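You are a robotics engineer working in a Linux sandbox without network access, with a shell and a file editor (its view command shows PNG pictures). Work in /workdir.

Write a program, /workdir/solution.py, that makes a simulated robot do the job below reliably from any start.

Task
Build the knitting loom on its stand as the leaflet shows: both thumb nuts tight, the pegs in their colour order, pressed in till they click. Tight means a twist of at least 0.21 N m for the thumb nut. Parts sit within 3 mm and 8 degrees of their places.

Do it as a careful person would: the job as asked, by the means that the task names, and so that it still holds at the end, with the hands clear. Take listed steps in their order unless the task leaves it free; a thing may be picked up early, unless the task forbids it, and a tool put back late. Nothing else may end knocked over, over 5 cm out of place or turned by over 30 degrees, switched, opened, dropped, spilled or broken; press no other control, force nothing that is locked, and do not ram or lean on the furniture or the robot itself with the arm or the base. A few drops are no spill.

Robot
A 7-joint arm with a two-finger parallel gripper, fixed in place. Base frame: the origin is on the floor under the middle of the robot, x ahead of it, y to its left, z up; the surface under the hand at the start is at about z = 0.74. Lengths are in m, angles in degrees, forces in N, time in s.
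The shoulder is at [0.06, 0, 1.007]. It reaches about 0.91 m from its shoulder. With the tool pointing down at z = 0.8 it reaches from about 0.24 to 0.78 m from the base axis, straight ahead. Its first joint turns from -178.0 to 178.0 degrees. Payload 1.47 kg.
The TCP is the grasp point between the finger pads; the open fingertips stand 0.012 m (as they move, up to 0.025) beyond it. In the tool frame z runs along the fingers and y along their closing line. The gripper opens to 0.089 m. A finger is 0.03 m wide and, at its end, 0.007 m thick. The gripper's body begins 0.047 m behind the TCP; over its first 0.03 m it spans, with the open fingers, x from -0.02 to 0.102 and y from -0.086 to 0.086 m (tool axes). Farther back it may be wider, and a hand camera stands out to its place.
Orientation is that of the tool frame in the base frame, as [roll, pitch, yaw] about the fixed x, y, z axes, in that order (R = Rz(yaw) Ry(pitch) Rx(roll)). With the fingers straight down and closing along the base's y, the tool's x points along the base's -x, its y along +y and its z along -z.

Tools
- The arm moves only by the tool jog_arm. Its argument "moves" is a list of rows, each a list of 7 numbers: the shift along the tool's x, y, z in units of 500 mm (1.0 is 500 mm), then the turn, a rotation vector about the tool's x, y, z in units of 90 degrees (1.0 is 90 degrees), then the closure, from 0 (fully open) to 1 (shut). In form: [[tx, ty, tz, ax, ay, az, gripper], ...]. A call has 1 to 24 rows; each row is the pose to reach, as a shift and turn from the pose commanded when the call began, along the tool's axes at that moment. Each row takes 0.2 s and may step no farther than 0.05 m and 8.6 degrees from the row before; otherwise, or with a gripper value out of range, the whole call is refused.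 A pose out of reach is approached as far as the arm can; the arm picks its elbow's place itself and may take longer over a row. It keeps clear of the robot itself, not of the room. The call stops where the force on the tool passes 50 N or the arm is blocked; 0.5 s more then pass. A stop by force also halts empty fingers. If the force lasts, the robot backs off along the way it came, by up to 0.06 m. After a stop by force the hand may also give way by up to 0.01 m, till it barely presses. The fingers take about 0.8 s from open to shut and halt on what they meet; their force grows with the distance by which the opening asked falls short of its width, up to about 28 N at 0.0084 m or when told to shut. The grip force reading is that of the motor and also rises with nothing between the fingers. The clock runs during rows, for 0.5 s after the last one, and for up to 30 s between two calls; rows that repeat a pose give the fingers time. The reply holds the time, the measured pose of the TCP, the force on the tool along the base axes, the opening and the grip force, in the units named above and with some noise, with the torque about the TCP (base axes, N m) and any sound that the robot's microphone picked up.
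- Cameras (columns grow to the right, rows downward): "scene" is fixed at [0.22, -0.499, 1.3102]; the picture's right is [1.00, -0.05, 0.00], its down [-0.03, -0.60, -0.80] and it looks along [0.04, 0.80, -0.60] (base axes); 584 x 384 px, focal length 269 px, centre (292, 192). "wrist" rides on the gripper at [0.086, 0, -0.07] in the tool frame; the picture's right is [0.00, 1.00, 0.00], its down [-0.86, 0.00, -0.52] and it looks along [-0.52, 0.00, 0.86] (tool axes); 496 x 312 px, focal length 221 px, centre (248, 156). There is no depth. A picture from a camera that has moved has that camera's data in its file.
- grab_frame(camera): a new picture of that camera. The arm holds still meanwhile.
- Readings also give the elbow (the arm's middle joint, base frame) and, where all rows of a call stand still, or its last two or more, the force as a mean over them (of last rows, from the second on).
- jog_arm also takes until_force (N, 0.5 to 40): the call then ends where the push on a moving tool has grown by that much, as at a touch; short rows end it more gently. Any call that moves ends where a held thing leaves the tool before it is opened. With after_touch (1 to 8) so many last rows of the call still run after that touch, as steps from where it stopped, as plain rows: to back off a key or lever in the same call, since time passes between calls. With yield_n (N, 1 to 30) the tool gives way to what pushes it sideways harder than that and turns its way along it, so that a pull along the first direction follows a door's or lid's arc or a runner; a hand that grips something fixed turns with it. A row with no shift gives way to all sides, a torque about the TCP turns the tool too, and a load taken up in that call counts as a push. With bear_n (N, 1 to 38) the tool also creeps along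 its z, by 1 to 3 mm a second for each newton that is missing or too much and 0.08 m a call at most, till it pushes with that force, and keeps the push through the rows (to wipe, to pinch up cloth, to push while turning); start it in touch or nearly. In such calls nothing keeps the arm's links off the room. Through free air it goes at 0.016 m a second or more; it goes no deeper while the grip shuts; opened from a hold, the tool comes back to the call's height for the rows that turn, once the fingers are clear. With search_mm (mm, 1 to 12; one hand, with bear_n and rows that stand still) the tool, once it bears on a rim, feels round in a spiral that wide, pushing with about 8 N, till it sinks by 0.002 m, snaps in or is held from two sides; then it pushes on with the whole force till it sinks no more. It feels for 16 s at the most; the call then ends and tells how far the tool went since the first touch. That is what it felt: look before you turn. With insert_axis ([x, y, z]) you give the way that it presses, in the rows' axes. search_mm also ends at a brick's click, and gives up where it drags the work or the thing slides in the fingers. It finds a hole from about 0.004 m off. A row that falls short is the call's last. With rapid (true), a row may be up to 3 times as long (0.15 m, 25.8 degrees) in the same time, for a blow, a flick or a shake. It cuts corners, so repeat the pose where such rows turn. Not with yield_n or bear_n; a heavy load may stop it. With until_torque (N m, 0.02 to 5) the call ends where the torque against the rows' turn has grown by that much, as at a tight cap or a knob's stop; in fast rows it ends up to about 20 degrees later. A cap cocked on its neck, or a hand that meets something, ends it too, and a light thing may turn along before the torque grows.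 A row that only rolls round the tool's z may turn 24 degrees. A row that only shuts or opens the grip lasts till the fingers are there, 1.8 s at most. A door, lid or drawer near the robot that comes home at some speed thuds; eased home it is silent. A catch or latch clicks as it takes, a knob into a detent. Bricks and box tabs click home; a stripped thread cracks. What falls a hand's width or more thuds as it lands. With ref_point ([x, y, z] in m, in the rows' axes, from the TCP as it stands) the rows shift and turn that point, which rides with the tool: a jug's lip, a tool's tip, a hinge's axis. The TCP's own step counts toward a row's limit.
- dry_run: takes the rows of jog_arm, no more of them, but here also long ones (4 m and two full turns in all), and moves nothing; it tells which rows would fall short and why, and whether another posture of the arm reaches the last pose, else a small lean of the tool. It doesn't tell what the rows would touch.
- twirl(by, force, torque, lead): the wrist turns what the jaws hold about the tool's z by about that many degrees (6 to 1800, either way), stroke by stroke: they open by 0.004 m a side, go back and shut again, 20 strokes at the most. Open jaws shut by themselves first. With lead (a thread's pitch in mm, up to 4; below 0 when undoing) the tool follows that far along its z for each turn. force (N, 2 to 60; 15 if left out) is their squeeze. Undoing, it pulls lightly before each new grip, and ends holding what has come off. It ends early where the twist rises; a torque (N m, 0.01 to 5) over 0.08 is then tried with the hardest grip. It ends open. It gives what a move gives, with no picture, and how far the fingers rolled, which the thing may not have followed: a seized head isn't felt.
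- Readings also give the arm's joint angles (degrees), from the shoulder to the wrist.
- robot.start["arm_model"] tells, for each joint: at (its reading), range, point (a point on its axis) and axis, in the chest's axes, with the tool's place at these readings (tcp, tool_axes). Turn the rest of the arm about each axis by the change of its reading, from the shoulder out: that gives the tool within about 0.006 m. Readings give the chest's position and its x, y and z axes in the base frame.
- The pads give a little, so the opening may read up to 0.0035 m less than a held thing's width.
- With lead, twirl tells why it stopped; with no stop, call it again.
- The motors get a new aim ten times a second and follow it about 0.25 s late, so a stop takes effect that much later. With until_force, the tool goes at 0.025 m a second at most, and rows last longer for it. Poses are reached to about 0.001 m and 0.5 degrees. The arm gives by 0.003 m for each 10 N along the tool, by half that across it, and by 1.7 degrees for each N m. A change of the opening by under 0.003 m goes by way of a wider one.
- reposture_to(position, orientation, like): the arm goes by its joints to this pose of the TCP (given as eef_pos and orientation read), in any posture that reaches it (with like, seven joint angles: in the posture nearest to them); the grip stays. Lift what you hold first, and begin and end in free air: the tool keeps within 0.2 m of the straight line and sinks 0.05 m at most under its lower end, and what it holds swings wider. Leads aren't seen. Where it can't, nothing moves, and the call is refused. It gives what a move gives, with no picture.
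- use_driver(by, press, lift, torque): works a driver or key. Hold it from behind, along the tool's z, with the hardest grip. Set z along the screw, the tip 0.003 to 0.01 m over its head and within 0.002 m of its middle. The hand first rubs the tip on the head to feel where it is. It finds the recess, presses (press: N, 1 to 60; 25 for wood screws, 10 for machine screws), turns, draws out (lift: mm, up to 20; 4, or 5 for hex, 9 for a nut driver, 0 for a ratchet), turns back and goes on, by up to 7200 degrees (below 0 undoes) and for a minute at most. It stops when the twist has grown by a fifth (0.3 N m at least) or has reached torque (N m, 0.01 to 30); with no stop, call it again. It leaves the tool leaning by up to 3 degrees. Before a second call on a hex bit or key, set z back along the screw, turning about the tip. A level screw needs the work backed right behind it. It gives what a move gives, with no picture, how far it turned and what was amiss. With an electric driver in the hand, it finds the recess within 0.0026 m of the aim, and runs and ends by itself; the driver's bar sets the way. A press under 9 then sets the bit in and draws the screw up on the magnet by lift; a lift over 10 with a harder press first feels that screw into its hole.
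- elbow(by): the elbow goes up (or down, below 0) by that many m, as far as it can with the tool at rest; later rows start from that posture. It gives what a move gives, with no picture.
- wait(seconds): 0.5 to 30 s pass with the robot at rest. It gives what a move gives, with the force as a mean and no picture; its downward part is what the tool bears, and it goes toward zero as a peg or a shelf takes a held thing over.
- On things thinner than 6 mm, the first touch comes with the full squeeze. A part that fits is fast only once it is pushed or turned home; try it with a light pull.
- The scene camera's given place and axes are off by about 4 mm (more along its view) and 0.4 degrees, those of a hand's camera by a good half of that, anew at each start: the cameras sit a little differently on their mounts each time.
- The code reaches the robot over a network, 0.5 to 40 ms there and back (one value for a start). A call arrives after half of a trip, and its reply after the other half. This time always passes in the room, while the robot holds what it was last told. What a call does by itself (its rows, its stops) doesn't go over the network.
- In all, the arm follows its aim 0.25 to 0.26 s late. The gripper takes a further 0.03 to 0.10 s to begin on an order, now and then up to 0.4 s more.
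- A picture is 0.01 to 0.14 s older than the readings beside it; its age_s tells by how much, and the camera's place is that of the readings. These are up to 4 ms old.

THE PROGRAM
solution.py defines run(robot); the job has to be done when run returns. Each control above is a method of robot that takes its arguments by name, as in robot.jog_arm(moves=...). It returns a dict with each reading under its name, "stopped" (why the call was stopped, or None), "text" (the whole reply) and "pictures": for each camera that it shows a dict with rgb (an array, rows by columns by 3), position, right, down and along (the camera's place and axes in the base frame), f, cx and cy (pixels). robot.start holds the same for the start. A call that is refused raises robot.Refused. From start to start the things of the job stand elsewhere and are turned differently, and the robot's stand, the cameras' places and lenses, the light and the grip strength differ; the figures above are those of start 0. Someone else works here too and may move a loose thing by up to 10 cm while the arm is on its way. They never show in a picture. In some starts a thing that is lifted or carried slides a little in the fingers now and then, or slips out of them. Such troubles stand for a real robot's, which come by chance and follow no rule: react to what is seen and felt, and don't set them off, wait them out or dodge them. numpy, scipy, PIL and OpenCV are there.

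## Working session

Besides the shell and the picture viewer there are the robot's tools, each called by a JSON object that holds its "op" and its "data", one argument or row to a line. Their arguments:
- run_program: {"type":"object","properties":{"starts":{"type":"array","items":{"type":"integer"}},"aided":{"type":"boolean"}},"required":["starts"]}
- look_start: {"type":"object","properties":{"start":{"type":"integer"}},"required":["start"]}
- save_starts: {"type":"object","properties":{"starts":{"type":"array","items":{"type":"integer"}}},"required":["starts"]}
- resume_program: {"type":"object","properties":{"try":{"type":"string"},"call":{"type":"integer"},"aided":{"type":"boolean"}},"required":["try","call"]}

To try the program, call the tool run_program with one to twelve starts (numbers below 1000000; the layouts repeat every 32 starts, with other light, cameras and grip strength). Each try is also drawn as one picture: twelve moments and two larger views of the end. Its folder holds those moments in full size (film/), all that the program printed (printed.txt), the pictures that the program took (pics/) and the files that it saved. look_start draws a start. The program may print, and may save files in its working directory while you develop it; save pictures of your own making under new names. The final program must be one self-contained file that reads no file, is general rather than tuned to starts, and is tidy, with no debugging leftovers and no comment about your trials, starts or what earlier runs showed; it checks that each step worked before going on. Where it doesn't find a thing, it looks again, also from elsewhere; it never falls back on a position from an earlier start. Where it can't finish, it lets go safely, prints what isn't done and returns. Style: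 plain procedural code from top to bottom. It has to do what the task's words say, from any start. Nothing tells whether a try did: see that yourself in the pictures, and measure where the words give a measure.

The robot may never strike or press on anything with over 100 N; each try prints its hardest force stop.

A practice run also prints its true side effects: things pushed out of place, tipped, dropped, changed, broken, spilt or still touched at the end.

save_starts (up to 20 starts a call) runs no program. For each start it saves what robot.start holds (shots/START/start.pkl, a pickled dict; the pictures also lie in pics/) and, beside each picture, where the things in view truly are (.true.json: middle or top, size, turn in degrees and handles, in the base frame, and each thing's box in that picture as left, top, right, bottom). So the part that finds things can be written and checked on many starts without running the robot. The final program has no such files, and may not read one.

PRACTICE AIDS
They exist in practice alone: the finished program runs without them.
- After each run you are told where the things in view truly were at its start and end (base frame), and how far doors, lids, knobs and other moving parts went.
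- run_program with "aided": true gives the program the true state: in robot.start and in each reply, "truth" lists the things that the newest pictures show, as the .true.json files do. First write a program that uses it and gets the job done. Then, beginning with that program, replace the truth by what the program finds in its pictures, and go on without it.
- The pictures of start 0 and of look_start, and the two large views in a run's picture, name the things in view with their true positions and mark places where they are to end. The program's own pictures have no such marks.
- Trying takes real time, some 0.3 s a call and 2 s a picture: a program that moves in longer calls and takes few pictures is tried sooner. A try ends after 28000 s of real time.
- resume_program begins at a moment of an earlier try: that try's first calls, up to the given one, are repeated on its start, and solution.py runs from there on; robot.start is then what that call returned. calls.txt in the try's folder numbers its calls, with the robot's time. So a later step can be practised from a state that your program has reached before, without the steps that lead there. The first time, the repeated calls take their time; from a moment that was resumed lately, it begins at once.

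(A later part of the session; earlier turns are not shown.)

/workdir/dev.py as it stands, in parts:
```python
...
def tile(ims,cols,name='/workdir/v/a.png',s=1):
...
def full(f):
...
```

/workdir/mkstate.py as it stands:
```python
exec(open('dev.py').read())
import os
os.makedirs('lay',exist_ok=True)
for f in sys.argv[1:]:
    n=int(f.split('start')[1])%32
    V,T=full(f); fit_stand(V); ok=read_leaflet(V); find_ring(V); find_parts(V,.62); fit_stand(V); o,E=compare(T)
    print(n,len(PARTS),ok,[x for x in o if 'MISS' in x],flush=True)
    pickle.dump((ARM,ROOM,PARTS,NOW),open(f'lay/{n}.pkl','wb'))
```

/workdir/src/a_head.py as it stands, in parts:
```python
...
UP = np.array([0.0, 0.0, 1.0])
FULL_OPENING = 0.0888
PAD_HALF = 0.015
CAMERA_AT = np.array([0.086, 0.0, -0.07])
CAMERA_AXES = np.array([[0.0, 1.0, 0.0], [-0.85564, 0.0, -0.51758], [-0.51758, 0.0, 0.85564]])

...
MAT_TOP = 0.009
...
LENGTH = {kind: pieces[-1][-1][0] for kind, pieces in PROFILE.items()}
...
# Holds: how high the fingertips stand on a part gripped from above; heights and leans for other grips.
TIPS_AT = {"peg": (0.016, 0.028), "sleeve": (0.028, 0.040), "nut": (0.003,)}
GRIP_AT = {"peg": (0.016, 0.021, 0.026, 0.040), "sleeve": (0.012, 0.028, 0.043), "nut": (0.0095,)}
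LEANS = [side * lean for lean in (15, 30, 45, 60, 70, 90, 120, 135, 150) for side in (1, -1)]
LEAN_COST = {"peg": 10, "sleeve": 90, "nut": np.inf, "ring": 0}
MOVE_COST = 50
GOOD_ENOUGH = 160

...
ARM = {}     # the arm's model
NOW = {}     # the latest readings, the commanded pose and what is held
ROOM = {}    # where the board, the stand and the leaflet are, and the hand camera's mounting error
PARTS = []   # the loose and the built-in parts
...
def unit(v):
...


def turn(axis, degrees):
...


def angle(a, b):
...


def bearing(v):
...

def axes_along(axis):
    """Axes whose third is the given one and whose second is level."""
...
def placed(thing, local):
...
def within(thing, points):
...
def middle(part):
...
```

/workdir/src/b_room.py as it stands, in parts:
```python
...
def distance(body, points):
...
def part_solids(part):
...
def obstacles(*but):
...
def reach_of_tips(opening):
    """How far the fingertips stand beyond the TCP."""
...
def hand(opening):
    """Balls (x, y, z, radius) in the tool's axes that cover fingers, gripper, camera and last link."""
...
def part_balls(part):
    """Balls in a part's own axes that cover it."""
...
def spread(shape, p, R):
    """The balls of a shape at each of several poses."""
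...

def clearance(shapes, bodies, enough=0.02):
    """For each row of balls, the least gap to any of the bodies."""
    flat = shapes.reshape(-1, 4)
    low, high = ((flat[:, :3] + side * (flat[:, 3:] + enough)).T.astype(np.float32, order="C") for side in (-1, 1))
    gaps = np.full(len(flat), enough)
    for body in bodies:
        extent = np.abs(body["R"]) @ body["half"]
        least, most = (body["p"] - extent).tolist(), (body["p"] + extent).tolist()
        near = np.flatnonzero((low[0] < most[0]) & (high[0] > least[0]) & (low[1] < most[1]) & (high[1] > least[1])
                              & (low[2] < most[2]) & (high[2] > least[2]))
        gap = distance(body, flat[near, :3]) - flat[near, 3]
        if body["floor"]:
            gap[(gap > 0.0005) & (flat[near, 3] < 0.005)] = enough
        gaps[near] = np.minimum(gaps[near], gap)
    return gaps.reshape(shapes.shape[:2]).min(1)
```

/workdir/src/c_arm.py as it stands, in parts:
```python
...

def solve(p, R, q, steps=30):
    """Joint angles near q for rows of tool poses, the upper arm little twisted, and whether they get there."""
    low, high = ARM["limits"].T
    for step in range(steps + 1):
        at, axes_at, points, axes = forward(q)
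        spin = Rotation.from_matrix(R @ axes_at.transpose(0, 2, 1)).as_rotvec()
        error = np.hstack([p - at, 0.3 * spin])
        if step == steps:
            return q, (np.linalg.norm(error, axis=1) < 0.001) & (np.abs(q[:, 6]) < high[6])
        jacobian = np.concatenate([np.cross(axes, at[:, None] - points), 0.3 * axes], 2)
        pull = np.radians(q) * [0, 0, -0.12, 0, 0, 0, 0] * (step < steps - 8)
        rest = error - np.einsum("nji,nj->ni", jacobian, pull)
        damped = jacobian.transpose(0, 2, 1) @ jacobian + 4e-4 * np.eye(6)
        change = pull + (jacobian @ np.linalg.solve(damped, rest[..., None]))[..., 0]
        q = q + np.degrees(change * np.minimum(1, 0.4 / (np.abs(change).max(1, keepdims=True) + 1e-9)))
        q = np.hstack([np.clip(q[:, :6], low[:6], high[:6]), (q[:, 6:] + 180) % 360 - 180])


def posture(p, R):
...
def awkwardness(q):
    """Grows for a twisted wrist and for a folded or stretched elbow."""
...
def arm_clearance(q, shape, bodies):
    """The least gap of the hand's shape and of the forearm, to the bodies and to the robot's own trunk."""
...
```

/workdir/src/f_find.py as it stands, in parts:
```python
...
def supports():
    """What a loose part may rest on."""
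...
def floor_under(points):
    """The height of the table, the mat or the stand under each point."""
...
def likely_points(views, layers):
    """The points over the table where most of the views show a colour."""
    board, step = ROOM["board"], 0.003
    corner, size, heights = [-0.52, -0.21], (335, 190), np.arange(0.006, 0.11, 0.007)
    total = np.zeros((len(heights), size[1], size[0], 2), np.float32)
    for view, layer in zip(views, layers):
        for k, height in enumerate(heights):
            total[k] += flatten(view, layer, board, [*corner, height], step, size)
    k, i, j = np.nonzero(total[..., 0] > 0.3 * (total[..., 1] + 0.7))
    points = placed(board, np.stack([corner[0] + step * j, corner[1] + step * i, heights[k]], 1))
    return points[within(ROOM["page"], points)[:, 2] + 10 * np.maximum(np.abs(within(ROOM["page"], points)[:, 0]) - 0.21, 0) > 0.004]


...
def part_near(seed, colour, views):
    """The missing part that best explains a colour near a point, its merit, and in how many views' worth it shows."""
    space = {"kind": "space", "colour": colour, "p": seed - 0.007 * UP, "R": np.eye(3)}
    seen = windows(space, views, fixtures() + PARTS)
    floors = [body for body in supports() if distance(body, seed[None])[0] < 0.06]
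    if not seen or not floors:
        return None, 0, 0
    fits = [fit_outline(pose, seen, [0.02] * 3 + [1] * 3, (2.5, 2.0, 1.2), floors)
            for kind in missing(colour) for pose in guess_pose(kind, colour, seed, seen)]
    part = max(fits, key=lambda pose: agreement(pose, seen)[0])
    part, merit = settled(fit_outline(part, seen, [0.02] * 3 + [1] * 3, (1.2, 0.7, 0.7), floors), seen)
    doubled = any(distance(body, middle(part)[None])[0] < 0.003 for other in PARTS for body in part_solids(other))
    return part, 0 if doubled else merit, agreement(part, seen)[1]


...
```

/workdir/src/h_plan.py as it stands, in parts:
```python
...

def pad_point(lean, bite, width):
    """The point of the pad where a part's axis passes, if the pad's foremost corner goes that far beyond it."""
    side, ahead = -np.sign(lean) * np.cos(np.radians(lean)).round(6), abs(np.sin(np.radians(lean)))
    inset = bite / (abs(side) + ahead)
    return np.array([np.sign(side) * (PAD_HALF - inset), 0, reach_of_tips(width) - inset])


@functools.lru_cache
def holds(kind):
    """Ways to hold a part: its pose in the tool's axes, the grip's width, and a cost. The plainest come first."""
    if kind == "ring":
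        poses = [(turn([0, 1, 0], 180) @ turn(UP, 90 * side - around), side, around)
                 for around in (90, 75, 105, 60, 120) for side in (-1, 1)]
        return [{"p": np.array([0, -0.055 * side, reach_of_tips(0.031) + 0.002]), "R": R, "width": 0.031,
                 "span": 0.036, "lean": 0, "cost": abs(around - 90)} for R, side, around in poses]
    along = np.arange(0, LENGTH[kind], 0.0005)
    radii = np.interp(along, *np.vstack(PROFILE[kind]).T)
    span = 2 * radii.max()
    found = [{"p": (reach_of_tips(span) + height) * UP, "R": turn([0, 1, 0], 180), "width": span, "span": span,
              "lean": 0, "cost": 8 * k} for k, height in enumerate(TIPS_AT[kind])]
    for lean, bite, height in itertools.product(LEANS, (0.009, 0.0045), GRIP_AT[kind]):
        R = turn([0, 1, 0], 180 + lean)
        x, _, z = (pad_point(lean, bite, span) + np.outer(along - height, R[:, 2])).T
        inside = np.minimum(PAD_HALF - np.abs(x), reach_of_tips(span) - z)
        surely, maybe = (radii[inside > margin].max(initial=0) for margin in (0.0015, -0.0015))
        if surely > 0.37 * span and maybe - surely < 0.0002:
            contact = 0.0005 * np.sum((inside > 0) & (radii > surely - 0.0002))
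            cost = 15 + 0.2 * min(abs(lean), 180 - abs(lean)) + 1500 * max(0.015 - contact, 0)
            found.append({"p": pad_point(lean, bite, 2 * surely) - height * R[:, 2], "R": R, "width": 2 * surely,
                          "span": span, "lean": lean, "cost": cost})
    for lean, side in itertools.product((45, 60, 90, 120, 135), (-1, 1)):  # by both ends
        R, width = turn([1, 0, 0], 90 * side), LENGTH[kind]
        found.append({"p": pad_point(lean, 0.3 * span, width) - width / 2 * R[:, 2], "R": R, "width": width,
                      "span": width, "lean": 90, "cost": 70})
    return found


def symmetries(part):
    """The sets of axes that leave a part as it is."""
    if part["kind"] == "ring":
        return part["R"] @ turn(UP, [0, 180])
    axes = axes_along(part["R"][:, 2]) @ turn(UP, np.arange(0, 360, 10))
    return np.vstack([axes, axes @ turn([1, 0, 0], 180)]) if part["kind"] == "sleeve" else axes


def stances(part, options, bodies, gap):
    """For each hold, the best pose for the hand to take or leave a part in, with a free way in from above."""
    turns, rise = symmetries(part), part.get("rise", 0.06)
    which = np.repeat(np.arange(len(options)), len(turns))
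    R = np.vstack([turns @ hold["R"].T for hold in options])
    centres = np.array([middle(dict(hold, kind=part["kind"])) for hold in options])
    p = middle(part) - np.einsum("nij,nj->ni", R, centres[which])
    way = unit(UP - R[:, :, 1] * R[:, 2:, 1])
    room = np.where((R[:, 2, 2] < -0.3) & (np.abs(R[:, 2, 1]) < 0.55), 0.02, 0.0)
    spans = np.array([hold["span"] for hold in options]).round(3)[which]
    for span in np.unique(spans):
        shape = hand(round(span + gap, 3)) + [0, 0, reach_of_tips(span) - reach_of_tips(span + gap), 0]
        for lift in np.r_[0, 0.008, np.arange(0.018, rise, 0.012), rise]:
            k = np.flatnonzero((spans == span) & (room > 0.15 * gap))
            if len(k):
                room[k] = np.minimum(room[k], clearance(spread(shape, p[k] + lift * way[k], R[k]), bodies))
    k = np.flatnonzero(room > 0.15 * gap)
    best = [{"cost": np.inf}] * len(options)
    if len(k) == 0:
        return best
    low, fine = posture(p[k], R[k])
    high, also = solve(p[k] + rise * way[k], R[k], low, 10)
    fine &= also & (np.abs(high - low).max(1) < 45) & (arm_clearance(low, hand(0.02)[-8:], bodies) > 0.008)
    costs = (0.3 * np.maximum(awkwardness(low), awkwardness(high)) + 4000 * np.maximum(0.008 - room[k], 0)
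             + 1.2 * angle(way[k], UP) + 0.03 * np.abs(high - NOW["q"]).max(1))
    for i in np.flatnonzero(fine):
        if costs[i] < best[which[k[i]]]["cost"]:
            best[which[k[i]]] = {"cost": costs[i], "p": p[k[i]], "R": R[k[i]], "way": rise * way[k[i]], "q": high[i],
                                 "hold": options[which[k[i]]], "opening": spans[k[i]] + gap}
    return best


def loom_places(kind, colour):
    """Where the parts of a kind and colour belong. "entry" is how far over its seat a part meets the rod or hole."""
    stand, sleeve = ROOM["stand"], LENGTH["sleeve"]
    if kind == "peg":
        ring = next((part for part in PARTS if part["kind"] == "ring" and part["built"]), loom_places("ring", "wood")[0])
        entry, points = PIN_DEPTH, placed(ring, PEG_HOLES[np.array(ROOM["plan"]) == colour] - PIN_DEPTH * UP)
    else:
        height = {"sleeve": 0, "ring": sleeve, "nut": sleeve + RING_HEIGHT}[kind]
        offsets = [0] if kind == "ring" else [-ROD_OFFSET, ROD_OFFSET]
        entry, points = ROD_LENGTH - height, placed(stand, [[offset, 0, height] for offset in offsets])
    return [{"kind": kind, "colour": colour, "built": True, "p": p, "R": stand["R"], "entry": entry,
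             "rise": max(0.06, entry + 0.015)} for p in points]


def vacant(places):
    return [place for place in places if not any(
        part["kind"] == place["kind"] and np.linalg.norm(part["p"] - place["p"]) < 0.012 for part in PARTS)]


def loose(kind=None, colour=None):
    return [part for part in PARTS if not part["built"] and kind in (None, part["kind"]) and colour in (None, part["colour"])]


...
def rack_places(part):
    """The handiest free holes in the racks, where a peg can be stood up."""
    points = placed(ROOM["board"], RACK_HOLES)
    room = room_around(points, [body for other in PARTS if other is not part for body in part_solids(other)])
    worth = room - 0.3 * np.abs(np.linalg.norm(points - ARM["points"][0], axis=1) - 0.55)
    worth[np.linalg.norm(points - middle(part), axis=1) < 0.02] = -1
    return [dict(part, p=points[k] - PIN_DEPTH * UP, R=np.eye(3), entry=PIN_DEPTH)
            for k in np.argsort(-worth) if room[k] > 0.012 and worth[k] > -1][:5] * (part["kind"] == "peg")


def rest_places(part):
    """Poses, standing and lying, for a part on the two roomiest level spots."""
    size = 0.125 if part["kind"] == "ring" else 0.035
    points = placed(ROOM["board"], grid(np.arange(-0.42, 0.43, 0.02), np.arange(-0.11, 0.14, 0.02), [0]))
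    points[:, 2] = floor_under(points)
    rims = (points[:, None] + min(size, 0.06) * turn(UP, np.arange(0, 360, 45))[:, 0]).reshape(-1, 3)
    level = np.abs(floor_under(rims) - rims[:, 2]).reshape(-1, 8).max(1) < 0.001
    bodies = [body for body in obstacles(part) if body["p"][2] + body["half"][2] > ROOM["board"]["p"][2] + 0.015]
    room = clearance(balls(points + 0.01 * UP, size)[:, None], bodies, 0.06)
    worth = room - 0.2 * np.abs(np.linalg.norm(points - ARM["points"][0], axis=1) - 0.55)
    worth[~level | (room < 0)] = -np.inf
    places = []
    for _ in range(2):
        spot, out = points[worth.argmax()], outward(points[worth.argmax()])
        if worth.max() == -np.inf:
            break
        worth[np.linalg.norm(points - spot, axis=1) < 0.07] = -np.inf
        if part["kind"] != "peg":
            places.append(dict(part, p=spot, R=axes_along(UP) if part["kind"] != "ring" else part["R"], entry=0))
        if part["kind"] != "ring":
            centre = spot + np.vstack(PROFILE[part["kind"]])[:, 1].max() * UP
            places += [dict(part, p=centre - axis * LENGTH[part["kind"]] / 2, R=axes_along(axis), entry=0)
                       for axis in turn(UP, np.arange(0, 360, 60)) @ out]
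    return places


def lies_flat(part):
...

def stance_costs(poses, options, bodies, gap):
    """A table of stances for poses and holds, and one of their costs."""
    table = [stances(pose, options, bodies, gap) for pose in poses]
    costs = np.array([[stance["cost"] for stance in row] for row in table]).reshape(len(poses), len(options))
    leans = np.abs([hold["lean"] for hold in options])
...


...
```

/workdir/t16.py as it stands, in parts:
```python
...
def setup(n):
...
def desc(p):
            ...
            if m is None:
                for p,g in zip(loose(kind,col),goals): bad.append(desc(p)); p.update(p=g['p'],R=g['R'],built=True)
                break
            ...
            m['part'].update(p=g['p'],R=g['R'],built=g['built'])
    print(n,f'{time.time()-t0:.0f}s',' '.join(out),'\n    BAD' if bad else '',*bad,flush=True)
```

```bash
cd /workdir && export OMP_NUM_THREADS=1; python3 - <<'E'
s=open('src/f_find.py').read()
a=s.index('    return points[within(ROOM["page"], points)'); b=s.index('\n',a)
s=s[:a]+'''    x, _, ahead = within(ROOM["page"], points).T
    low = np.min([distance(body, points) for body in supports()], 0) < 0.045
    return points[low & ((ahead > 0.004) | (np.abs(x) > 0.21))]'''+s[b:]
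open('src/f_find.py','w').write(s)

s=open('src/b_room.py').read()
a=s.index('def clearance(')
s=s[:a]+'''def clearance(shapes, bodies, enough=0.02):
    """For each row of balls, the least gap to any of the bodies."""
    gaps = np.full(len(shapes), enough)
    small = shapes[0, :, 3] < 0.005
    for group in (shapes[:, small], shapes[:, ~small]):
        if group.size == 0:
            continue
        low, high = ((group[..., :3] + side * (group[..., 3:] + enough)).T.astype(np.float32, order="C") for side in (-1, 1))
        lowest, highest = low.min((1, 2)), high.max((1, 2))
        for body in bodies:
            extent = np.abs(body["R"]) @ body["half"]
            least, most = (body["p"] - extent).tolist(), (body["p"] + extent).tolist()
            if (lowest > most).any() or (highest < least).any():
                continue
            ball, row = np.nonzero((low[0] < most[0]) & (high[0] > least[0]) & (low[1] < most[1])
                                   & (high[1] > least[1]) & (low[2] < most[2]) & (high[2] > least[2]))
            near = group[row, ball]
            gap = distance(body, near[:, :3]) - near[:, 3]
            if body["floor"]:
                gap[(gap > 0.0005) & (near[:, 3] < 0.005)] = enough
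            np.minimum.at(gaps, row, gap)
    return gaps


'''
open('src/b_room.py','w').write(s)

s=open('src/c_arm.py').read()
s=s.replace('''        spin = Rotation.from_matrix(R @ axes_at.transpose(0, 2, 1)).as_rotvec()
''','''        left = R @ axes_at.transpose(0, 2, 1)
        spin = (left - left.transpose(0, 2, 1))[:, [2, 0, 1], [1, 2, 0]]
        spin = unit(spin) * np.arctan2(np.linalg.norm(spin, axis=1), np.trace(left, 0, 1, 2) - 1)[:, None]
''')
s=s.replace("def solve(p, R, q, steps=30):","def solve(p, R, q, steps=20):").replace("* (step < steps - 8)","* (step < steps - 6)")
open('src/c_arm.py','w').write(s)

s=open('src/h_plan.py').read()
s=s.replace('''    axes = axes_along(part["R"][:, 2]) @ turn(UP, np.arange(0, 360, 10))
''','''    axes = ROOM["stand"]["R"] if part["R"][2, 2] > 0.99999 else axes_along(part["R"][:, 2])
    axes = axes @ turn(UP, np.arange(0, 360, 15))
''')
a=s.index('def stances('); b=s.index('def loom_places(')
s=s[:a]+'''def stances(part, options, bodies, gap):
    """For each hold, the best pose for the hand to take or leave a part in, with a free way in from above."""
    turns, rise = symmetries(part), part.get("rise", 0.06)
    which = np.repeat(np.arange(len(options)), len(turns))
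    R = np.vstack([turns @ hold["R"].T for hold in options])
    centres = np.array([middle(dict(hold, kind=part["kind"])) for hold in options])
    p = middle(part) - np.einsum("nij,nj->ni", R, centres[which])
    way = unit(UP - R[:, :, 1] * R[:, 2:, 1])
    spans = np.array([hold["span"] for hold in options]).round(3)[which]
    wrist = np.linalg.norm(p - 0.25 * R[:, :, 2] - ARM["points"][0], axis=1)
    room = np.where((R[:, 2, 2] < -0.3) & (np.abs(R[:, 2, 1]) < 0.55) & (wrist < WRIST_REACH), 0.008, 0.0)
    for span, lift in itertools.product(np.unique(spans), (0, 0.01, 0.025, rise)):
        shape = hand(round(span + gap, 3)) + [0, 0, reach_of_tips(span) - reach_of_tips(span + gap), 0]
        k = np.flatnonzero((spans == span) & (room > 0.15 * gap))
        if len(k):
            room[k] = np.minimum(room[k], clearance(spread(shape, p[k] + lift * way[k], R[k]), bodies, 0.008))
    k = np.flatnonzero(room > 0.15 * gap)
    best = [{"cost": np.inf}] * len(options)
    if len(k) == 0:
        return best
    low, fine = posture(p[k], R[k])
    high, also = solve(p[k] + rise * way[k], R[k], low, 6)
    fine &= also & (np.abs(high - low).max(1) < 45) & (arm_clearance(low, hand(0.02)[-8:], bodies) > 0.008)
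    costs = (0.3 * np.maximum(awkwardness(low), awkwardness(high)) + 4000 * (0.008 - room[k])
             + 1.2 * angle(way[k], UP) + 0.03 * np.abs(high - NOW["q"]).max(1))
    for i, j in zip(np.flatnonzero(fine), k[fine]):
        if costs[i] < best[which[j]]["cost"]:
            best[which[j]] = {"cost": costs[i], "p": p[j], "R": R[j], "way": rise * way[j], "q": high[i],
                              "hold": options[which[j]], "opening": spans[j] + gap}
    return best


'''+s[b:]
s=s.replace("for other in PARTS if other is not part for body","for other in PARTS for body")
s=s.replace('''    worth[np.linalg.norm(points - middle(part), axis=1) < 0.02] = -1
''','').replace("if room[k] > 0.012 and worth[k] > -1][:5]","if room[k] > 0.012][:4]")
s=s.replace("for body in obstacles(part) if body[\"p\"][2]","for body in obstacles(NOW[\"held\"] and part) if body[\"p\"][2]")
s=s.replace("for axis in turn(UP, np.arange(0, 360, 60)) @ out]","for axis in turn(UP, 45 * (len(places) > 0) + np.arange(0, 360, 90)) @ out]")
a=s.index('def stance_costs(')
s=s[:a]+'''def place_costs(places, options, gap):
    """What it costs to leave or take a part at each of the places with each of the holds."""
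    costs = np.zeros((len(places), len(options)))
    for place, row in zip(places, costs):
        row += [stance["cost"] for stance in stances(place, options, obstacles(), gap)]
        if place["built"]:
            row += [LEAN_COST[place["kind"]] if hold["lean"] else 0 for hold in options]
        elif place["R"][2, 2] < 0.5:
            row += 30
    return costs


def plan(parts, goals):
    """The first move of the cheapest chain that brings one of the parts to a goal, by way of rests if need be."""
    best = None
    for gap, plain in ((0.010, True), (0.010, False), (0.005, False)):
        options = [hold for hold in holds(parts[0]["kind"]) if hold["lean"] == 0 or not plain]
        takes = [stances(part, options, obstacles(part), gap) for part in parts]
        extra = np.array([hold["cost"] for hold in options]) + MOVE_COST + 4000 * (0.010 - gap)
        first = np.array([[stance["cost"] for stance in row] for row in takes]) + extra
        if first.min() == np.inf or not goals:
            continue
        places, costs = [], np.zeros((0, len(options)))
        for stage, more in enumerate((goals, rack_places(parts[0]), rest_places(parts[0]))[:1 if plain else 3]):
            places, costs = places + more, np.vstack([costs, place_costs(more, options, 0.008)])
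            ahead = np.r_[np.zeros(len(goals)), np.full(len(places) - len(goals), np.inf)]
            for _ in range(2):
                ahead = np.minimum(ahead, (costs + extra + (costs + ahead[:, None]).min(0)).min(1))
            totals = first[:, None] + costs + ahead[:, None]
            for part, total in zip(parts, totals):
                if part["kind"] == "nut" and goals[0]["built"] and not lies_flat(part):
                    total[:len(goals)] = np.inf
            i, j, k = np.unravel_index(totals.argmin(), totals.shape)
            if totals.min() < (best["cost"] if best else np.inf):
                best = {"cost": totals.min(), "part": parts[i], "take": takes[i][k], "goal": places[j]}
            if best and best["cost"] < GOOD_ENOUGH * (1, 1.6, 3)[stage]:
                return best
    return best


'''
open('src/h_plan.py','w').write(s)
s=open('src/a_head.py').read()
s=s.replace("PAD_HALF = 0.015\n","PAD_HALF = 0.015\nWRIST_REACH = 0.76\n")
s=s.replace('"peg": (0.016, 0.021, 0.026, 0.040)','"peg": (0.017, 0.025, 0.040)')
open('src/a_head.py','w').write(s)
E
python3 - <<'E'
exec(open('/workdir/t16.py').read().split("if __name__")[0])
setup(0); rng=np.random.default_rng(0); n=4000
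p=np.c_[rng.uniform(.5,1,n),np.zeros(n),rng.uniform(.76,.92,n)]; z=unit(rng.normal(size=(n,3))*.6+[.3,0,-1]); R=axes_along(z)@turn(UP,rng.uniform(0,360,n))
t=time.time(); q,ok=posture(p,R); print(time.time()-t,ok.mean()); q2,ok2=solve(p,R,q,40); print((ok2|ok).mean())
w=np.linalg.norm(p-.25*R[:,:,2]-ARM['points'][0],axis=1); print(np.sort(w[ok])[-5:], ok[w<.68].mean(),ok2[w<.68].mean())
E
python3 mkstate.py runs/018_start47; python3 t16.py 0 1
```

```text
0.8795363903045654 0.5815
0.58775
[0.7227 0.7227 0.7234 0.7235 0.7247] 0.913563829787234 0.9122340425531915
15 17 True []
0 30s s0 s0 r0 n0 n0 p0 p-30 p70 p70>S p45 p0 p0 p-30 p90e>S p30 p0 p-45 p90e>S p30 p90e>S p30 
1 16s s0 s0 r0 n0 n0 p0 p0 p-45 p45>R p0 p0 p0 p0 p0 p0 p90en>S p-30 
    BAD tpeg(0.270,0.067,0.016 r0.63 t89 az19) ypeg(0.160,0.055,0.016 r0.58 t90 az12)
```

```bash
cd /workdir && export OMP_NUM_THREADS=1; sed -i 's/WRIST_REACH = 0.76/WRIST_REACH = 0.73/' src/a_head.py; (python3 t16.py 2 3 4 5 6 7 8 9 10 11 12 > tmp/m1.txt 2>&1 &) ; python3 t16.py 13 14 15 16 17 18 19 25 26 27 29 > tmp/m2.txt 2>&1; while pgrep -f t16.py >/dev/null; do sleep 2; done; cat tmp/m1.txt tmp/m2.txt
```

```text
2 35s s0 s0 r0 n0 p0 p0 p70 p90>S p45 p-15 p-90>S p30 p-135>S p-70 p90e>S p30 p0 p0 p0 p0 
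    BAD ynut(-0.110,-0.176,0.007 r0.27 t0 az95)
3 28s s0 s0 r0 n0 p0 p0 p-60 p90e>S p-45 p0 p0 p0 p70 p-45 p70 p-45 p-120>S p-60 
    BAD ynut(0.080,-0.108,0.024 r0.45 t115 az-159)
4 24s s0 s0 r0 n0 n0>S n0 p0 p0 p30 p30 p0 p0 p45 p30 p-60 p70 p90e>S p30 
    BAD tpeg(0.154,-0.009,0.017 r0.47 t91 az116)
5 18s s0 s0 r0 n0 n0 p0 p0 p0 p0 p0 p-60 p120>S p45 p0 p0 p30 p90e>S p30 
    BAD tpeg(0.211,-0.040,0.016 r0.48 t84 az-176)
6 29s s0 s150 r0 n0 p0 p-30 p-30 p-150>S p-60 p0 p0 p-60 p120>S p30 p-45 p120>S p-30 p90e>S p-45 
    BAD ynut(-0.130,-0.146,0.013 r0.47 t50 az-89) ypeg(0.231,-0.044,0.016 r0.64 t88 az-151)
7 23s s0 s120 r0 n0 n0 p0 p0 p-120>S p-45 p-90n>S p-45 p0 p0 p0 p30 p0 p-45 p90e>S p30 
    BAD ypeg(0.270,0.007,0.016 r0.56 t85 az28)
8 20s s0 s0 r0 n0 p0 p-15 p-15 p-60 p0 p0 p0 p120>S p-30 p0 p0 p30 p120>S p-30 
    BAD ynut(0.008,-0.176,0.015 r0.39 t128 az-75)
9 8s s0 s-15 r0 n0 p0 p0 p0 p0 p0 p0 p-15 p0 p0 p0 p-15 
    BAD ynut(-0.048,-0.155,0.007 r0.35 t0 az168) ppeg(0.150,-0.011,0.016 r0.53 t88 az109)
10 24s s-15 s-15 r0 p0 p0 p-15 p-45 p0 p-60 p60 p90e>S p30 p-30 p-45 p30 p30 
    BAD ynut(0.186,0.135,0.016 r0.81 t0 az-76) ynut(-0.162,-0.042,0.016 r0.63 t0 az21)
11 20s s0 s0 r0 n0 n0>S n0 p0 p0 p0 p0 p0 p0 p-15 p30 p-60 p45 p-70>S p30 
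    BAD ppeg(0.234,0.069,0.016 r0.64 t88 az-166)
12 31s s-15 s150 r0 n0 n0 p0 p-45 p-120>S p-60 p-120>S p-60 p0 p0 p30 p120>S p-30 p0 p-90>S p-60 p120>S p-30 
    BAD ypeg(0.194,0.065,0.016 r0.68 t90 az-14)
13 27s s0 s120 r0 n0>S n0 p0 p0 p-15 p120>S p-30 p-60 p-45 p-60 p90e>S p-45 p0 p0 p-30 p-15 
    BAD ynut(-0.025,-0.147,0.012 r0.42 t50 az-84)
14 26s s0 s0 r0 p0 p0 p70 p90e>S p-45 p0 p45 p120>S p45 p0 p0 p-45 p45>R p0 
    BAD ynut(-0.138,-0.147,0.012 r0.43 t53 az-96) ynut(-0.023,-0.154,0.007 r0.37 t0 az142)
15 16s s0 s0 r0 n0 n0>S n0 p0 p0 p70 p0 p0 p0 p70 p0 p0 p30 
    BAD ppeg(0.251,-0.043,0.016 r0.46 t88 az172) ypeg(0.266,0.005,0.016 r0.49 t90 az11)
16 15s s0 s45 r0 n0 p0 p0 p30 p-135>S p-60 p0 p0 p0 p45 p0 p0 p45>R p0 
    BAD ynut(0.165,-0.047,0.016 r0.48 t0 az-116) ypeg(0.214,0.064,0.016 r0.62 t86 az176)
17 15s s0 s0 r0 n0>S n0 p0 p-30 p-60 p30 p0 p0 p0 p0 p-60 p-30 p45>R p0 
    BAD ynut(0.064,-0.156,0.007 r0.43 t0 az38) tpeg(0.167,0.010,0.016 r0.62 t86 az139)
18 28s s0 s-60 r0 n0 n0>S n0 p0 p-30 p90e>S p-45 p-70n>S p-45 p0 p0 p-30 p-45>R p0 p-30 p-45 p70 p-60 
19 20s s0 s0 r0 n0 n0 p0 p-15 p-30 p45>R p0 p0 p30 p45 p90e>S p30 p0 p-30 p30 p90en>S p30 
25 18s s-60 s-60 r0 n0 p0 p0 p0 p45 p0 p0 p70 p-90>S p-60 p0 p-15 p-60 p45>R p0 
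    BAD ynut(-0.121,-0.153,0.014 r0.45 t90 az-83)
26 16s s0 s0 r0 n0 p0 p0 p0 p0 p0 p-60 p-30 p90e>S p45 p0 p-15 p60 
    BAD ynut(-0.184,-0.153,0.007 r0.42 t0 az-99) ypeg(0.239,-0.050,0.016 r0.50 t86 az-174)
27 30s s0 s-60 r0 n0 n0>S n0 p45 p-45 p120>S p-30 p-15 p-60 p-30 p0 p-45 p-70>S p-45 p120>S p-30 
    BAD ppeg(0.312,0.177,0.007 r0.87 t86 az163) tpeg(0.186,0.017,0.016 r0.67 t85 az176)
29 21s s0 s0 r0 n0>S n0 p0 p45 p90e>S p-45 p0 p0 p30 p90en>S p30 p0 p0 p0 p-135>S p-30 
    BAD ynut(0.320,0.033,0.012 r0.54 t50 az-7) ppeg(0.252,-0.101,0.016 r0.39 t86 az159)
```

```bash
cd /workdir && export OMP_NUM_THREADS=1; python3 - <<'E'
s=open('src/h_plan.py').read()
a=s.index('    for lean, bite, height in itertools.product(LEANS'); b=s.index('    for lean, side in itertools.product((45')
s=s[:a]+'''    grips = [(lean, pad_point(lean, bite), height) for lean in LEANS for bite in (0.009, 0.0045) for height in GRIP_AT[kind]]
    if kind == "nut":
        grips += [(lean, np.array([x, 0, -0.0035]), 0.0095) for lean in [0, *LEANS] for x in (0, -0.008, 0.008)]
    for lean, point, height in grips:
        R = turn([0, 1, 0], 180 + lean)
        x, _, z = (point + np.outer(along - height, R[:, 2])).T
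        inside = np.minimum(PAD_HALF - np.abs(x), -z)
        surely, maybe = (radii[inside > margin].max(initial=0) for margin in (0.0015, -0.0015))
        if surely > 0.37 * span and maybe - surely < 0.0002:
            contact = 0.0005 * np.sum((inside > 0) & (radii > surely - 0.0002))
            cost = 15 + 0.2 * min(abs(lean), 180 - abs(lean)) + 1500 * max(0.015 - contact, 0)
            found.append({"p": point + reach_of_tips(2 * surely) * UP - height * R[:, 2], "R": R, "width": 2 * surely,
                          "span": span, "lean": lean, "cost": cost})
'''+s[b:]
s=s.replace('''def pad_point(lean, bite, width):
    """The point of the pad where a part's axis passes, if the pad's foremost corner goes that far beyond it."""''','''def pad_point(lean, bite):
    """Where a leaning part's axis passes, from the middle of the fingertips, if a pad's corner goes bite beyond it."""''')
s=s.replace("0, reach_of_tips(width) - inset])","0, -inset])")
s=s.replace('''        found.append({"p": pad_point(lean, 0.3 * span, width) - width / 2 * R[:, 2], "R": R, "width": width,
                      "span": width, "lean": 90, "cost": 70})''','''        found.append({"p": pad_point(lean, 0.3 * span) + reach_of_tips(width) * UP - width / 2 * R[:, 2], "R": R,
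                      "width": width, "span": width, "lean": 90, "cost": 70})''')
s=s.replace('"rise": max(0.06, entry + 0.015)}','"rise": 0.055 if kind == "peg" else entry + 0.015}')
open('src/h_plan.py','w').write(s)
s=open('src/a_head.py').read()
s=s.replace('"nut": (0.003,)}','"nut": (0.003, 0.006)}').replace('"nut": np.inf','"nut": 70')
open('src/a_head.py','w').write(s)
s=open('t16.py').read()
s=s.replace("bad.append(desc(p)); p.update","bad.append(desc(p)+why(p)); p.update")
s=s.replace("STEPS=[","""def why(p):
    H=holds(p['kind']); f=lambda b:min(s['cost'] for s in stances(p,H,b,.005))<np.inf
    return ':'+('T' if f(obstacles(p)) else '-')+('N' if f(obstacles(*loose())) else '-')+('L' if f(obstacles(*PARTS)) else '-')
STEPS=[""")
s=s.replace("""print(n,f'{time.time()-t0:.0f}s',' '.join(out),""","""print(n,f'{time.time()-t0:.0f}s',' '.join(o for o in out if o[0]!='p'),""").replace("'\\n    BAD'","'BAD'")
open('t16.py','w').write(s)
E
(python3 t16.py 1 2 3 4 6 8 9 10 > tmp/m1.txt 2>&1 &) ; python3 t16.py 13 14 16 17 25 26 27 29 > tmp/m2.txt 2>&1; while pgrep -f t16.py >/dev/null; do sleep 2; done; cat tmp/m1.txt tmp/m2.txt
```

```text
1 15s s0 s0 r0 n0 n0 BAD tpeg(0.270,0.067,0.016 r0.63 t89 az19):--- ypeg(0.160,0.055,0.016 r0.58 t90 az12):---
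2 32s s0 s0 r0 n0 n0 
3 31s s0 s0 r0 n0 n120>S n-70>S n0 
4 26s s0 s0 r0 n0 n0>S n0 BAD tpeg(0.154,-0.009,0.017 r0.47 t91 az116):---
6 29s s0 s150 r0 n0 n0>S n0 BAD ypeg(0.231,-0.044,0.016 r0.64 t88 az-151):---
8 16s s0 s0 r0 n0 n135>S n70>S n0 
9 5s s0 s-15 r0 n0 n0 BAD ppeg(0.150,-0.011,0.016 r0.53 t88 az109):---
10 15s s-15 s-15 r0 n0 n-30>S n0 
13 28s s0 s120 r0 n0>S n0 n45>S n0 
14 25s s0 s0 r0 n0 n45>S n0 
16 17s s0 s45 r0 n0 n30 BAD ypeg(0.214,0.064,0.016 r0.62 t86 az176):---
17 16s s0 s0 r0 n0 n0>S n0 BAD tpeg(0.167,0.010,0.016 r0.62 t86 az139):---
25 18s s-60 s-60 r0 n0 n70>S n0 
26 20s s0 s0 r0 n0 n0>S n0 BAD ypeg(0.239,-0.050,0.016 r0.50 t86 az-174):---
27 26s s0 s-60 r0 n0 n0>S n0 BAD ppeg(0.312,0.177,0.007 r0.87 t86 az163):--- tpeg(0.186,0.017,0.016 r0.67 t85 az176):---
29 15s s0 s0 r0 n0>S n0 n-15>S n0 BAD ppeg(0.252,-0.101,0.016 r0.39 t86 az159):---
```

```bash
cd /workdir && export OMP_NUM_THREADS=1; python3 - <<'E'
s=open('src/h_plan.py').read()
a=s.index('    for lean, side in itertools.product((45'); b=s.index('def symmetries')
s=s[:a]+'''    for lean, side in itertools.product((45, 60, 90, 120, 135), (-1, 1)):  # by both ends, as the part lies
        R = turn([0, 1, 0], 90 + lean) @ axes_along([0, side, 0.05 * (kind == "peg")])
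        point = pad_point(lean, 0.3 * span) + reach_of_tips(LENGTH[kind]) * UP
        found.append({"p": point - LENGTH[kind] / 2 * R[:, 2], "R": R, "width": LENGTH[kind], "span": LENGTH[kind],
                      "lean": 90, "cost": 70})
    return found


'''+s[b:]
s=s.replace('''def holds(kind):
    """Ways to hold a part: its pose in the tool's axes, the grip's width, and a cost. The plainest come first."""''','''def holds(kind, fine=False):
    """Ways to hold a part: its pose in the tool's axes, the grip's width, and a cost."""''')
s=s.replace('''    grips = [(lean, pad_point(lean, bite), height) for lean in LEANS for bite in (0.009, 0.0045) for height in GRIP_AT[kind]]
''','''    heights = np.arange(0.012, LENGTH[kind] - 0.003, 0.002) if fine else GRIP_AT[kind]
    grips = [(lean, pad_point(lean, bite), height) for lean in LEANS for bite in (0.009, 0.0045) for height in heights]
''')
a=s.index('def plan(parts, goals):')
s=s[:a]+'''def can_take(part, bodies, gap, fine=False):
    return min(stance["cost"] for stance in stances(part, holds(part["kind"], fine), bodies, gap)) < np.inf


def plan(parts, goals):
    """The first move of the cheapest chain that brings one of the parts to a goal, by way of rests if need be."""
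    kind, best = parts[0]["kind"], None
    for tier, gap in enumerate((WIDE_GAP, WIDE_GAP, NARROW_GAP)):
        options = [hold for hold in holds(kind) if hold["lean"] == 0 or tier > 0]
        if tier == 2:
            usable = [stance for part in parts for stance in stances(part, holds(kind, True), obstacles(part), gap)]
            options += [stance["hold"] for stance in sorted(usable, key=lambda s: s["cost"])[:30] if "hold" in stance]
        takes = [stances(part, options, obstacles(part), gap) for part in parts]
        extra = np.array([hold["cost"] for hold in options]) + MOVE_COST
        first = np.array([[stance["cost"] for stance in row] for row in takes]) + extra + 4000 * (WIDE_GAP - gap)
        if first.min() == np.inf or not goals:
            continue
        places, costs = [], np.zeros((0, len(options)))
        for stage, more in enumerate((goals, rack_places(parts[0]), rest_places(parts[0]))[:3 if tier else 1]):
            places, costs = places + more, np.vstack([costs, place_costs(more, options)])
            ahead = np.r_[np.zeros(len(goals)), np.full(len(places) - len(goals), np.inf)]
            for _ in range(2):
                ahead = np.minimum(ahead, (costs + extra + (costs + ahead[:, None]).min(0)).min(1))
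            totals = first[:, None] + costs + ahead[:, None]
            for part, total in zip(parts, totals):
                if kind == "nut" and goals[0]["built"] and not lies_flat(part):
                    total[:len(goals)] = np.inf
            i, j, k = np.unravel_index(totals.argmin(), totals.shape)
            if totals.min() < (best["cost"] if best else np.inf):
                best = {"cost": totals.min(), "part": parts[i], "take": takes[i][k], "goal": places[j]}
            if best and best["cost"] < GOOD_ENOUGH * (1, 1.6, 3)[stage]:
                return best
    return best


def push_path(part, way, length, bodies):
    """How the nearly shut fingers can shove a part that far along a level way, or None."""
    shape, best = hand(PUSH_OPENING), None
    floor = floor_under(middle(part)[None])[0]
    for lean, side, height in itertools.product((0, 10, -20, 45, -45), (0, 180), (0.0015, MAT_TOP + 0.001)):
        R = np.stack([way, np.cross(UP, way), UP], 1) @ turn([0, 1, 0], 180 - lean) @ turn(UP, side)
        p = np.r_[middle(part)[:2], floor + height - (shape[:, :3] @ R[2] - shape[:, 3]).min()]
        backs = np.arange(0.10, -0.06, -0.002)
        touching = clearance(spread(shape, p - np.outer(backs, way), np.tile(R, (len(backs), 1, 1))), part_solids(part)) < 0.001
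        if not touching.any() or floor + height > middle(part)[2] + 0.005:
            continue
        start = p - (backs[touching.argmax()] + 0.003) * way + np.outer(np.arange(-0.009, 0.01, 0.001), R[:, 1])
        steps = np.vstack([np.outer([0.06, 0.03, 0.01], UP), np.outer(np.linspace(0, length + 0.004, 12), way)])
        path = (start[:, None] + steps).reshape(-1, 3)
        room = clearance(spread(shape, path, np.tile(R, (len(path), 1, 1))), bodies, 0.006).reshape(len(start), -1).min(1)
        k = (room - 0.1 * np.abs((start - p) @ R[:, 1])).argmax()
        q, fine = posture(start[k] + steps[[0, 3, -1]], np.tile(R, (3, 1, 1)))
        cost = abs(lean) + 5000 * (height - room[k]) + 0.3 * awkwardness(q).max() + 600 * length
        if room[k] > 0.002 and fine.all() and np.ptp(q, axis=0).max() < 60 and (best is None or cost < best["cost"]):
            best = {"cost": cost, "part": part, "p": start[k], "R": R, "q": q[0], "shift": steps[-1]}
    return best


def plan_push(part, bodies, later):
    """The best straight push past the bodies to where a part can be gripped amid the later ones, or None."""
    yaws = np.r_[bearing(ROOM["board"]["R"][:, 0]) + np.arange(0, 360, 45), bearing(part["R"][:, 2]) + np.arange(0, 360, 90)]
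    slim, pushes = part_balls(part) * [1, 1, 1, 0.6], []
    for way in turn(UP, yaws)[:, :, 0]:
        lengths = np.arange(0, 0.17, 0.01)
        gaps = clearance(spread(slim, part["p"] + np.outer(lengths, way), np.tile(part["R"], (len(lengths), 1, 1))), bodies)
        free = np.minimum.accumulate(gaps) > min(gaps[0], 0) - 0.001
        free &= within(ROOM["board"], middle(part) + np.outer(lengths, way))[:, 1] > -0.135
        if not free[2] or push_path(part, way, 0.02, bodies) is None:
            continue
        for length in lengths[free][2:]:
            if all(can_take(dict(part, p=part["p"] + far * way), later, WIDE_GAP) for far in (length - 0.01, length)):
                pushes += filter(None, [push_path(part, way, length, bodies)])
                break
    return min(pushes, key=lambda push: push["cost"], default=None)


'''
s=s.replace("def place_costs(places, options, gap):","def place_costs(places, options):").replace("stances(place, options, obstacles(), gap)","stances(place, options, obstacles(), LEAVE_GAP)")
open('src/h_plan.py','w').write(s)
s=open('src/a_head.py').read()
s=s.replace("MOVE_COST = 50\n","WIDE_GAP, NARROW_GAP, LEAVE_GAP = 0.010, 0.005, 0.008  # how much wider than a part the fingers open\nPUSH_OPENING = 0.007\nMOVE_COST = 50\n")
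open('src/a_head.py','w').write(s)
E
cat > t17.py <<'E'
exec(open('t16.py').read().split("if __name__")[0])
for n in map(int,sys.argv[1:]):
    setup(n); t0=time.time()
    frame=[b for k,c in STEPS[:3] for g in loom_places(k,c) for b in part_solids(g)]
    for p in loose():
        if p['kind'] in('ring','sleeve'): later=obstacles(*PARTS)
        else: later=obstacles(*PARTS)+frame
        if can_take(p,later,WIDE_GAP) or can_take(p,later,NARROW_GAP,True): continue
        if can_take(p,obstacles(*PARTS),NARROW_GAP,True): print(n,desc(p),'early'); continue
        t=time.time(); m=plan_push(p,obstacles(p),later); tag=''
        if m is None: m=plan_push(p,obstacles(*PARTS),later); tag='(blockers)'
        print(n,desc(p),tag,m and ((m['shift']@ROOM['board']['R']).round(3),'lean',round(angle(m['R'][:,2],-UP)),within(ROOM['board'],m['p']).round(3),round(m['cost'])),f'{time.time()-t:.0f}s',flush=True)
E
(python3 t17.py 0 1 2 3 4 5 6 7 8 9 10 11 > tmp/m1.txt 2>&1 &) ; python3 t17.py 12 13 14 15 16 17 18 19 25 26 27 29 > tmp/m2.txt 2>&1; while pgrep -f t17.py >/dev/null; do sleep 2; done; cat tmp/m1.txt tmp/m2.txt
```

```text
1 tpeg(0.270,0.067,0.016 r0.63 t89 az19)  (array([ 0.034, -0.   ,  0.   ]), 'lean', 0, array([0.229, 0.065, 0.035]), 7) 6s
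1 ypeg(0.245,0.013,0.018 r0.61 t96 az-169) (blockers) (array([ 0.064, -0.   ,  0.   ]), 'lean', 0, array([0.204, 0.009, 0.035]), 24) 16s
4 tpeg(0.154,-0.009,0.017 r0.47 t91 az116)  (array([-0.   , -0.034,  0.   ]), 'lean', 20, array([0.153, 0.028, 0.039]), 26) 9s
5 tpeg(0.211,-0.040,0.016 r0.48 t84 az-176)  (array([-0.054, -0.   ,  0.   ]), 'lean', 0, array([ 0.252, -0.047,  0.035]), 20) 12s
6 ypeg(0.231,-0.044,0.016 r0.64 t88 az-151)  (array([ 0.084, -0.   ,  0.   ]), 'lean', 0, array([ 0.188, -0.047,  0.035]), 36) 5s
7 ypeg(0.270,0.007,0.016 r0.56 t85 az28)  (array([ 0.044, -0.   ,  0.   ]), 'lean', 0, array([0.229, 0.009, 0.035]), 13) 4s
11 ppeg(0.234,0.069,0.016 r0.64 t88 az-166)  (array([0.054, 0.   , 0.   ]), 'lean', 0, array([0.193, 0.065, 0.035]), 18) 6s
12 ypeg(0.194,0.065,0.016 r0.68 t90 az-14) (blockers) (array([0.094, 0.   , 0.   ]), 'lean', 0, array([0.153, 0.065, 0.044]), 86) 11s
15 ppeg(0.251,-0.043,0.016 r0.46 t88 az172)  (array([0.064, 0.   , 0.   ]), 'lean', 0, array([ 0.208, -0.047,  0.035]), 24) 9s
15 ypeg(0.266,0.005,0.016 r0.49 t90 az11)  (array([0.034, 0.   , 0.   ]), 'lean', 0, array([0.225, 0.009, 0.035]), 7) 9s
17 tpeg(0.167,0.010,0.016 r0.62 t86 az139) (blockers) None 3s
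26 ypeg(0.239,-0.050,0.016 r0.50 t86 az-174)  (array([ 0.044, -0.   ,  0.   ]), 'lean', 0, array([ 0.196, -0.047,  0.035]), 13) 9s
29 ppeg(0.252,-0.101,0.016 r0.39 t86 az159)  (array([ 0.054, -0.   ,  0.   ]), 'lean', 45, array([ 0.219, -0.102,  0.039]), 84) 7s
```

```bash
cd /workdir && export OMP_NUM_THREADS=1; python3 - <<'E'
s=open('src/h_plan.py').read()
a=s.index('def push_path(')
s=s[:a]+'''def sweep_of(shape, points, R):
    return spread(shape, points, np.tile(R, (len(points), 1, 1)))


def push_path(part, spot, way, length, bodies):
    """How the nearly shut fingers can shove a spot of a part that far along a level way, or None."""
    shape, best = hand(PUSH_OPENING), None
    floor = floor_under(middle(part)[None])[0]
    levels = {floor + 0.0015, max(floor + 0.0015, ROOM["board"]["p"][2] + MAT_TOP + 0.001)}
    for lean, side, level in itertools.product((0, 8, -20, 45, -45), (0, 180), levels):
        R = np.stack([way, np.cross(UP, way), UP], 1) @ turn([0, 1, 0], 180 - lean) @ turn(UP, side)
        p = np.r_[spot[:2], level - (shape[:, :3] @ R[2] - shape[:, 3]).min()]
        backs = np.arange(0.10, -0.06, -0.001)
        touching = clearance(sweep_of(shape, p - np.outer(backs, way), R), part_solids(part), 0.002) < 0.0005
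        if not touching.any():
            continue
        aside = np.arange(-0.009, 0.01, 0.001)
        starts = p - (backs[touching.argmax()] + 0.003) * way + np.outer(aside, R[:, 1])
        steps = np.vstack([np.outer([0.06, 0.03, 0.01], UP), np.outer(np.linspace(0, length + 0.004, 10), way)])
        path = sweep_of(shape, (starts[:, None] + steps).reshape(-1, 3), R)
        room = np.minimum(clearance(path, bodies, 0.006).reshape(len(starts), -1).min(1),
                          clearance(path[3::len(steps)], part_solids(part), 0.006) + 0.0015)
        k = (room - 0.1 * np.abs(aside)).argmax()
        if room[k] < 0.002:
            continue
        q, fine = posture(starts[k] + steps[[0, 3, -1]], np.tile(R, (3, 1, 1)))
        cost = abs(lean) + 5000 * (level - floor - room[k]) + 0.3 * awkwardness(q).max() + 600 * length
        if fine.all() and np.ptp(q, axis=0).max() < 60 and (best is None or cost < best["cost"]):
            best = {"cost": cost, "part": part, "p": starts[k], "R": R, "q": q[0], "shift": steps[-1],
                    "swept": path[k * len(steps):(k + 1) * len(steps)]}
    return best


def shoved(part, share, shift):
    """Where a part comes to lie if shoved at that share of its length: an end swings round the other one."""
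    if share == 0.5:
        return dict(part, p=part["p"] + shift)
    length = LENGTH[part["kind"]]
    axis = unit(part["R"][:, 2] * length * (2 * share - 1) + shift) * np.sign(share - 0.5)
    return dict(part, p=placed(part, [0, 0, share * length]) + shift - share * length * axis, R=axes_along(axis))


def plan_push(part, bodies, later):
    """The best straight push past the bodies toward where a part can be gripped amid the later ones, or None."""
    yaws = np.r_[bearing(ROOM["board"]["R"][:, 0]) + np.arange(0, 360, 45), bearing(part["R"][:, 2]) + np.arange(0, 360, 90)]
    slim, pushes = part_balls(part) * [1, 1, 1, 0.6], []
    for shares in ([0.5], [0.15, 0.85])[:1 if part["kind"] in ("ring", "nut") else 2]:
        for share, way in itertools.product(shares, turn(UP, yaws)[:, :, 0]):
            spot = part["p"] + 2 * share * (middle(part) - part["p"])
            lengths = np.arange(0, 0.17, 0.01) if share == 0.5 else np.arange(0, 0.04, 0.005)
            poses = [shoved(part, share, length * way) for length in lengths]
            gaps = clearance(spread(slim, *(np.array([pose[key] for pose in poses]) for key in "pR")), bodies)
            free = np.minimum.accumulate(gaps) > min(gaps[0], 0) - 0.001
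            free &= within(ROOM["board"], spot + np.outer(lengths, way))[:, 1] > -0.135
            if not free[2] or push_path(part, spot, way, lengths[2], bodies) is None:
                continue
            first = next((k for k in range(1, free.sum()) if can_take(poses[k], later, WIDE_GAP, share != 0.5)), None)
            for done in (1, 0.5) if first else ():
                push = push_path(part, spot, way, done * lengths[min(first + 1, free.sum() - 1)], bodies)
                if push:
                    pushes.append(dict(push, cost=push["cost"] + 200 * (1 - done)))
                    break
        if pushes:
            return min(pushes, key=lambda push: push["cost"])


def plan_aside(part, swept):
    """A move that takes a part to a rest out of the way of some balls, or None."""
    rests = [place for place in rack_places(part) + rest_places(part)
             if clearance(swept, part_solids(place)).min() > 0.012]
    return plan([part], rests)


def plan_freeing(part, later):
    """A push or a move of a neighbour that helps to get at a part, or None."""
    fixed = obstacles(*loose())
    stance = min(stances(part, holds(part["kind"], True), later, NARROW_GAP), key=lambda stance: stance["cost"])
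    if "hold" in stance:
        swept = sweep_of(hand(round(stance["opening"], 3)), stance["p"] + np.outer([0, 0.2, 0.5, 1], stance["way"]), stance["R"])
    else:
        push = plan_push(part, obstacles(part), later)
        if push:
            return push
        push = plan_push(part, fixed, later)
        if push is None:
            return None
        lane = sweep_of(part_balls(part), part["p"] + np.outer(np.linspace(0, 1, 13), push["shift"]), part["R"])
        swept = np.concatenate([push["swept"], lane], 1)
    others = [other for other in loose() if other is not part]
    for gap, k in sorted((clearance(swept, part_solids(other)).min(), k) for k, other in enumerate(others)):
        move = gap < 0.01 and (plan_aside(others[k], swept) or plan_push(others[k], obstacles(others[k]), later))
        if move:
            return move


'''
s=s.replace('''"rise": 0.055 if kind == "peg" else entry + 0.015} for p in points]''','''"rise": 0.055 if kind == "peg" else entry + 0.015, "number": k} for k, p in enumerate(points)]''')
a=s.index('def vacant(places):'); b=s.index('def loose(')
s=s[:a]+'''def vacant(kind, colour):
    return [place for place in loom_places(kind, colour) if not any(
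        part["built"] and part["kind"] == kind and np.linalg.norm(part["p"] - place["p"]) < 0.012 for part in PARTS)]


'''+s[b:]
s=s.replace("if room[k] > 0.012][:4]","if room[k] > 0.012][:5]")
open('src/h_plan.py','w').write(s)
E
cat > t17.py <<'E'
exec(open('t16.py').read().split("if __name__")[0])
for n in map(int,sys.argv[1:]):
    setup(n); t0=time.time()
    frame=[b for k,c in STEPS[:3] for g in loom_places(k,c) for b in part_solids(g)]
    for p in loose():
      for it in range(4):
        later=obstacles(*PARTS)+(frame if p['kind'] not in('ring','sleeve') else [])
        if can_take(p,later,WIDE_GAP) or can_take(p,later,NARROW_GAP,True): break
        t=time.time(); m=plan_freeing(p,later)
        if m is None: print(n,desc(p),'NONE'); break
        if 'shift' in m:
            print(n,desc(p),'push',m['part'] is p,(m['shift']@ROOM['board']['R']).round(3),'lean',round(angle(m['R'][:,2],-UP)),within(ROOM['board'],m['p']).round(3),round(m['cost']),f'{time.time()-t:.0f}s',flush=True); break
        print(n,desc(p),'aside',desc(m['part']),desc(m['goal']),f'{time.time()-t:.0f}s'); m['part'].update(p=m['goal']['p'],R=m['goal']['R'])
E
(python3 t17.py 1 12 > tmp/m1.txt 2>&1 &) ; python3 t17.py 17 27 29 9 16 > tmp/m2.txt 2>&1; while pgrep -f t17.py >/dev/null; do sleep 2; done; cat tmp/m1.txt tmp/m2.txt
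```

```text
1 tpeg(0.270,0.067,0.016 r0.63 t89 az19) push True [ 0.034 -0.     0.   ] lean 0 [0.229 0.066 0.035] 10 4s
1 ypeg(0.245,0.013,0.018 r0.61 t96 az-169) push True [ 0.019 -0.     0.   ] lean 0 [0.203 0.01  0.035] 3 12s
12 ypeg(0.194,0.065,0.016 r0.68 t90 az-14) NONE
17 tpeg(0.167,0.010,0.016 r0.62 t86 az139) push True [-0.019  0.     0.   ] lean 0 [0.205 0.008 0.035] 0 10s
29 ppeg(0.252,-0.101,0.016 r0.39 t86 az159) push True [ 0.054 -0.     0.   ] lean 45 [ 0.221 -0.101  0.039] 88 3s
```

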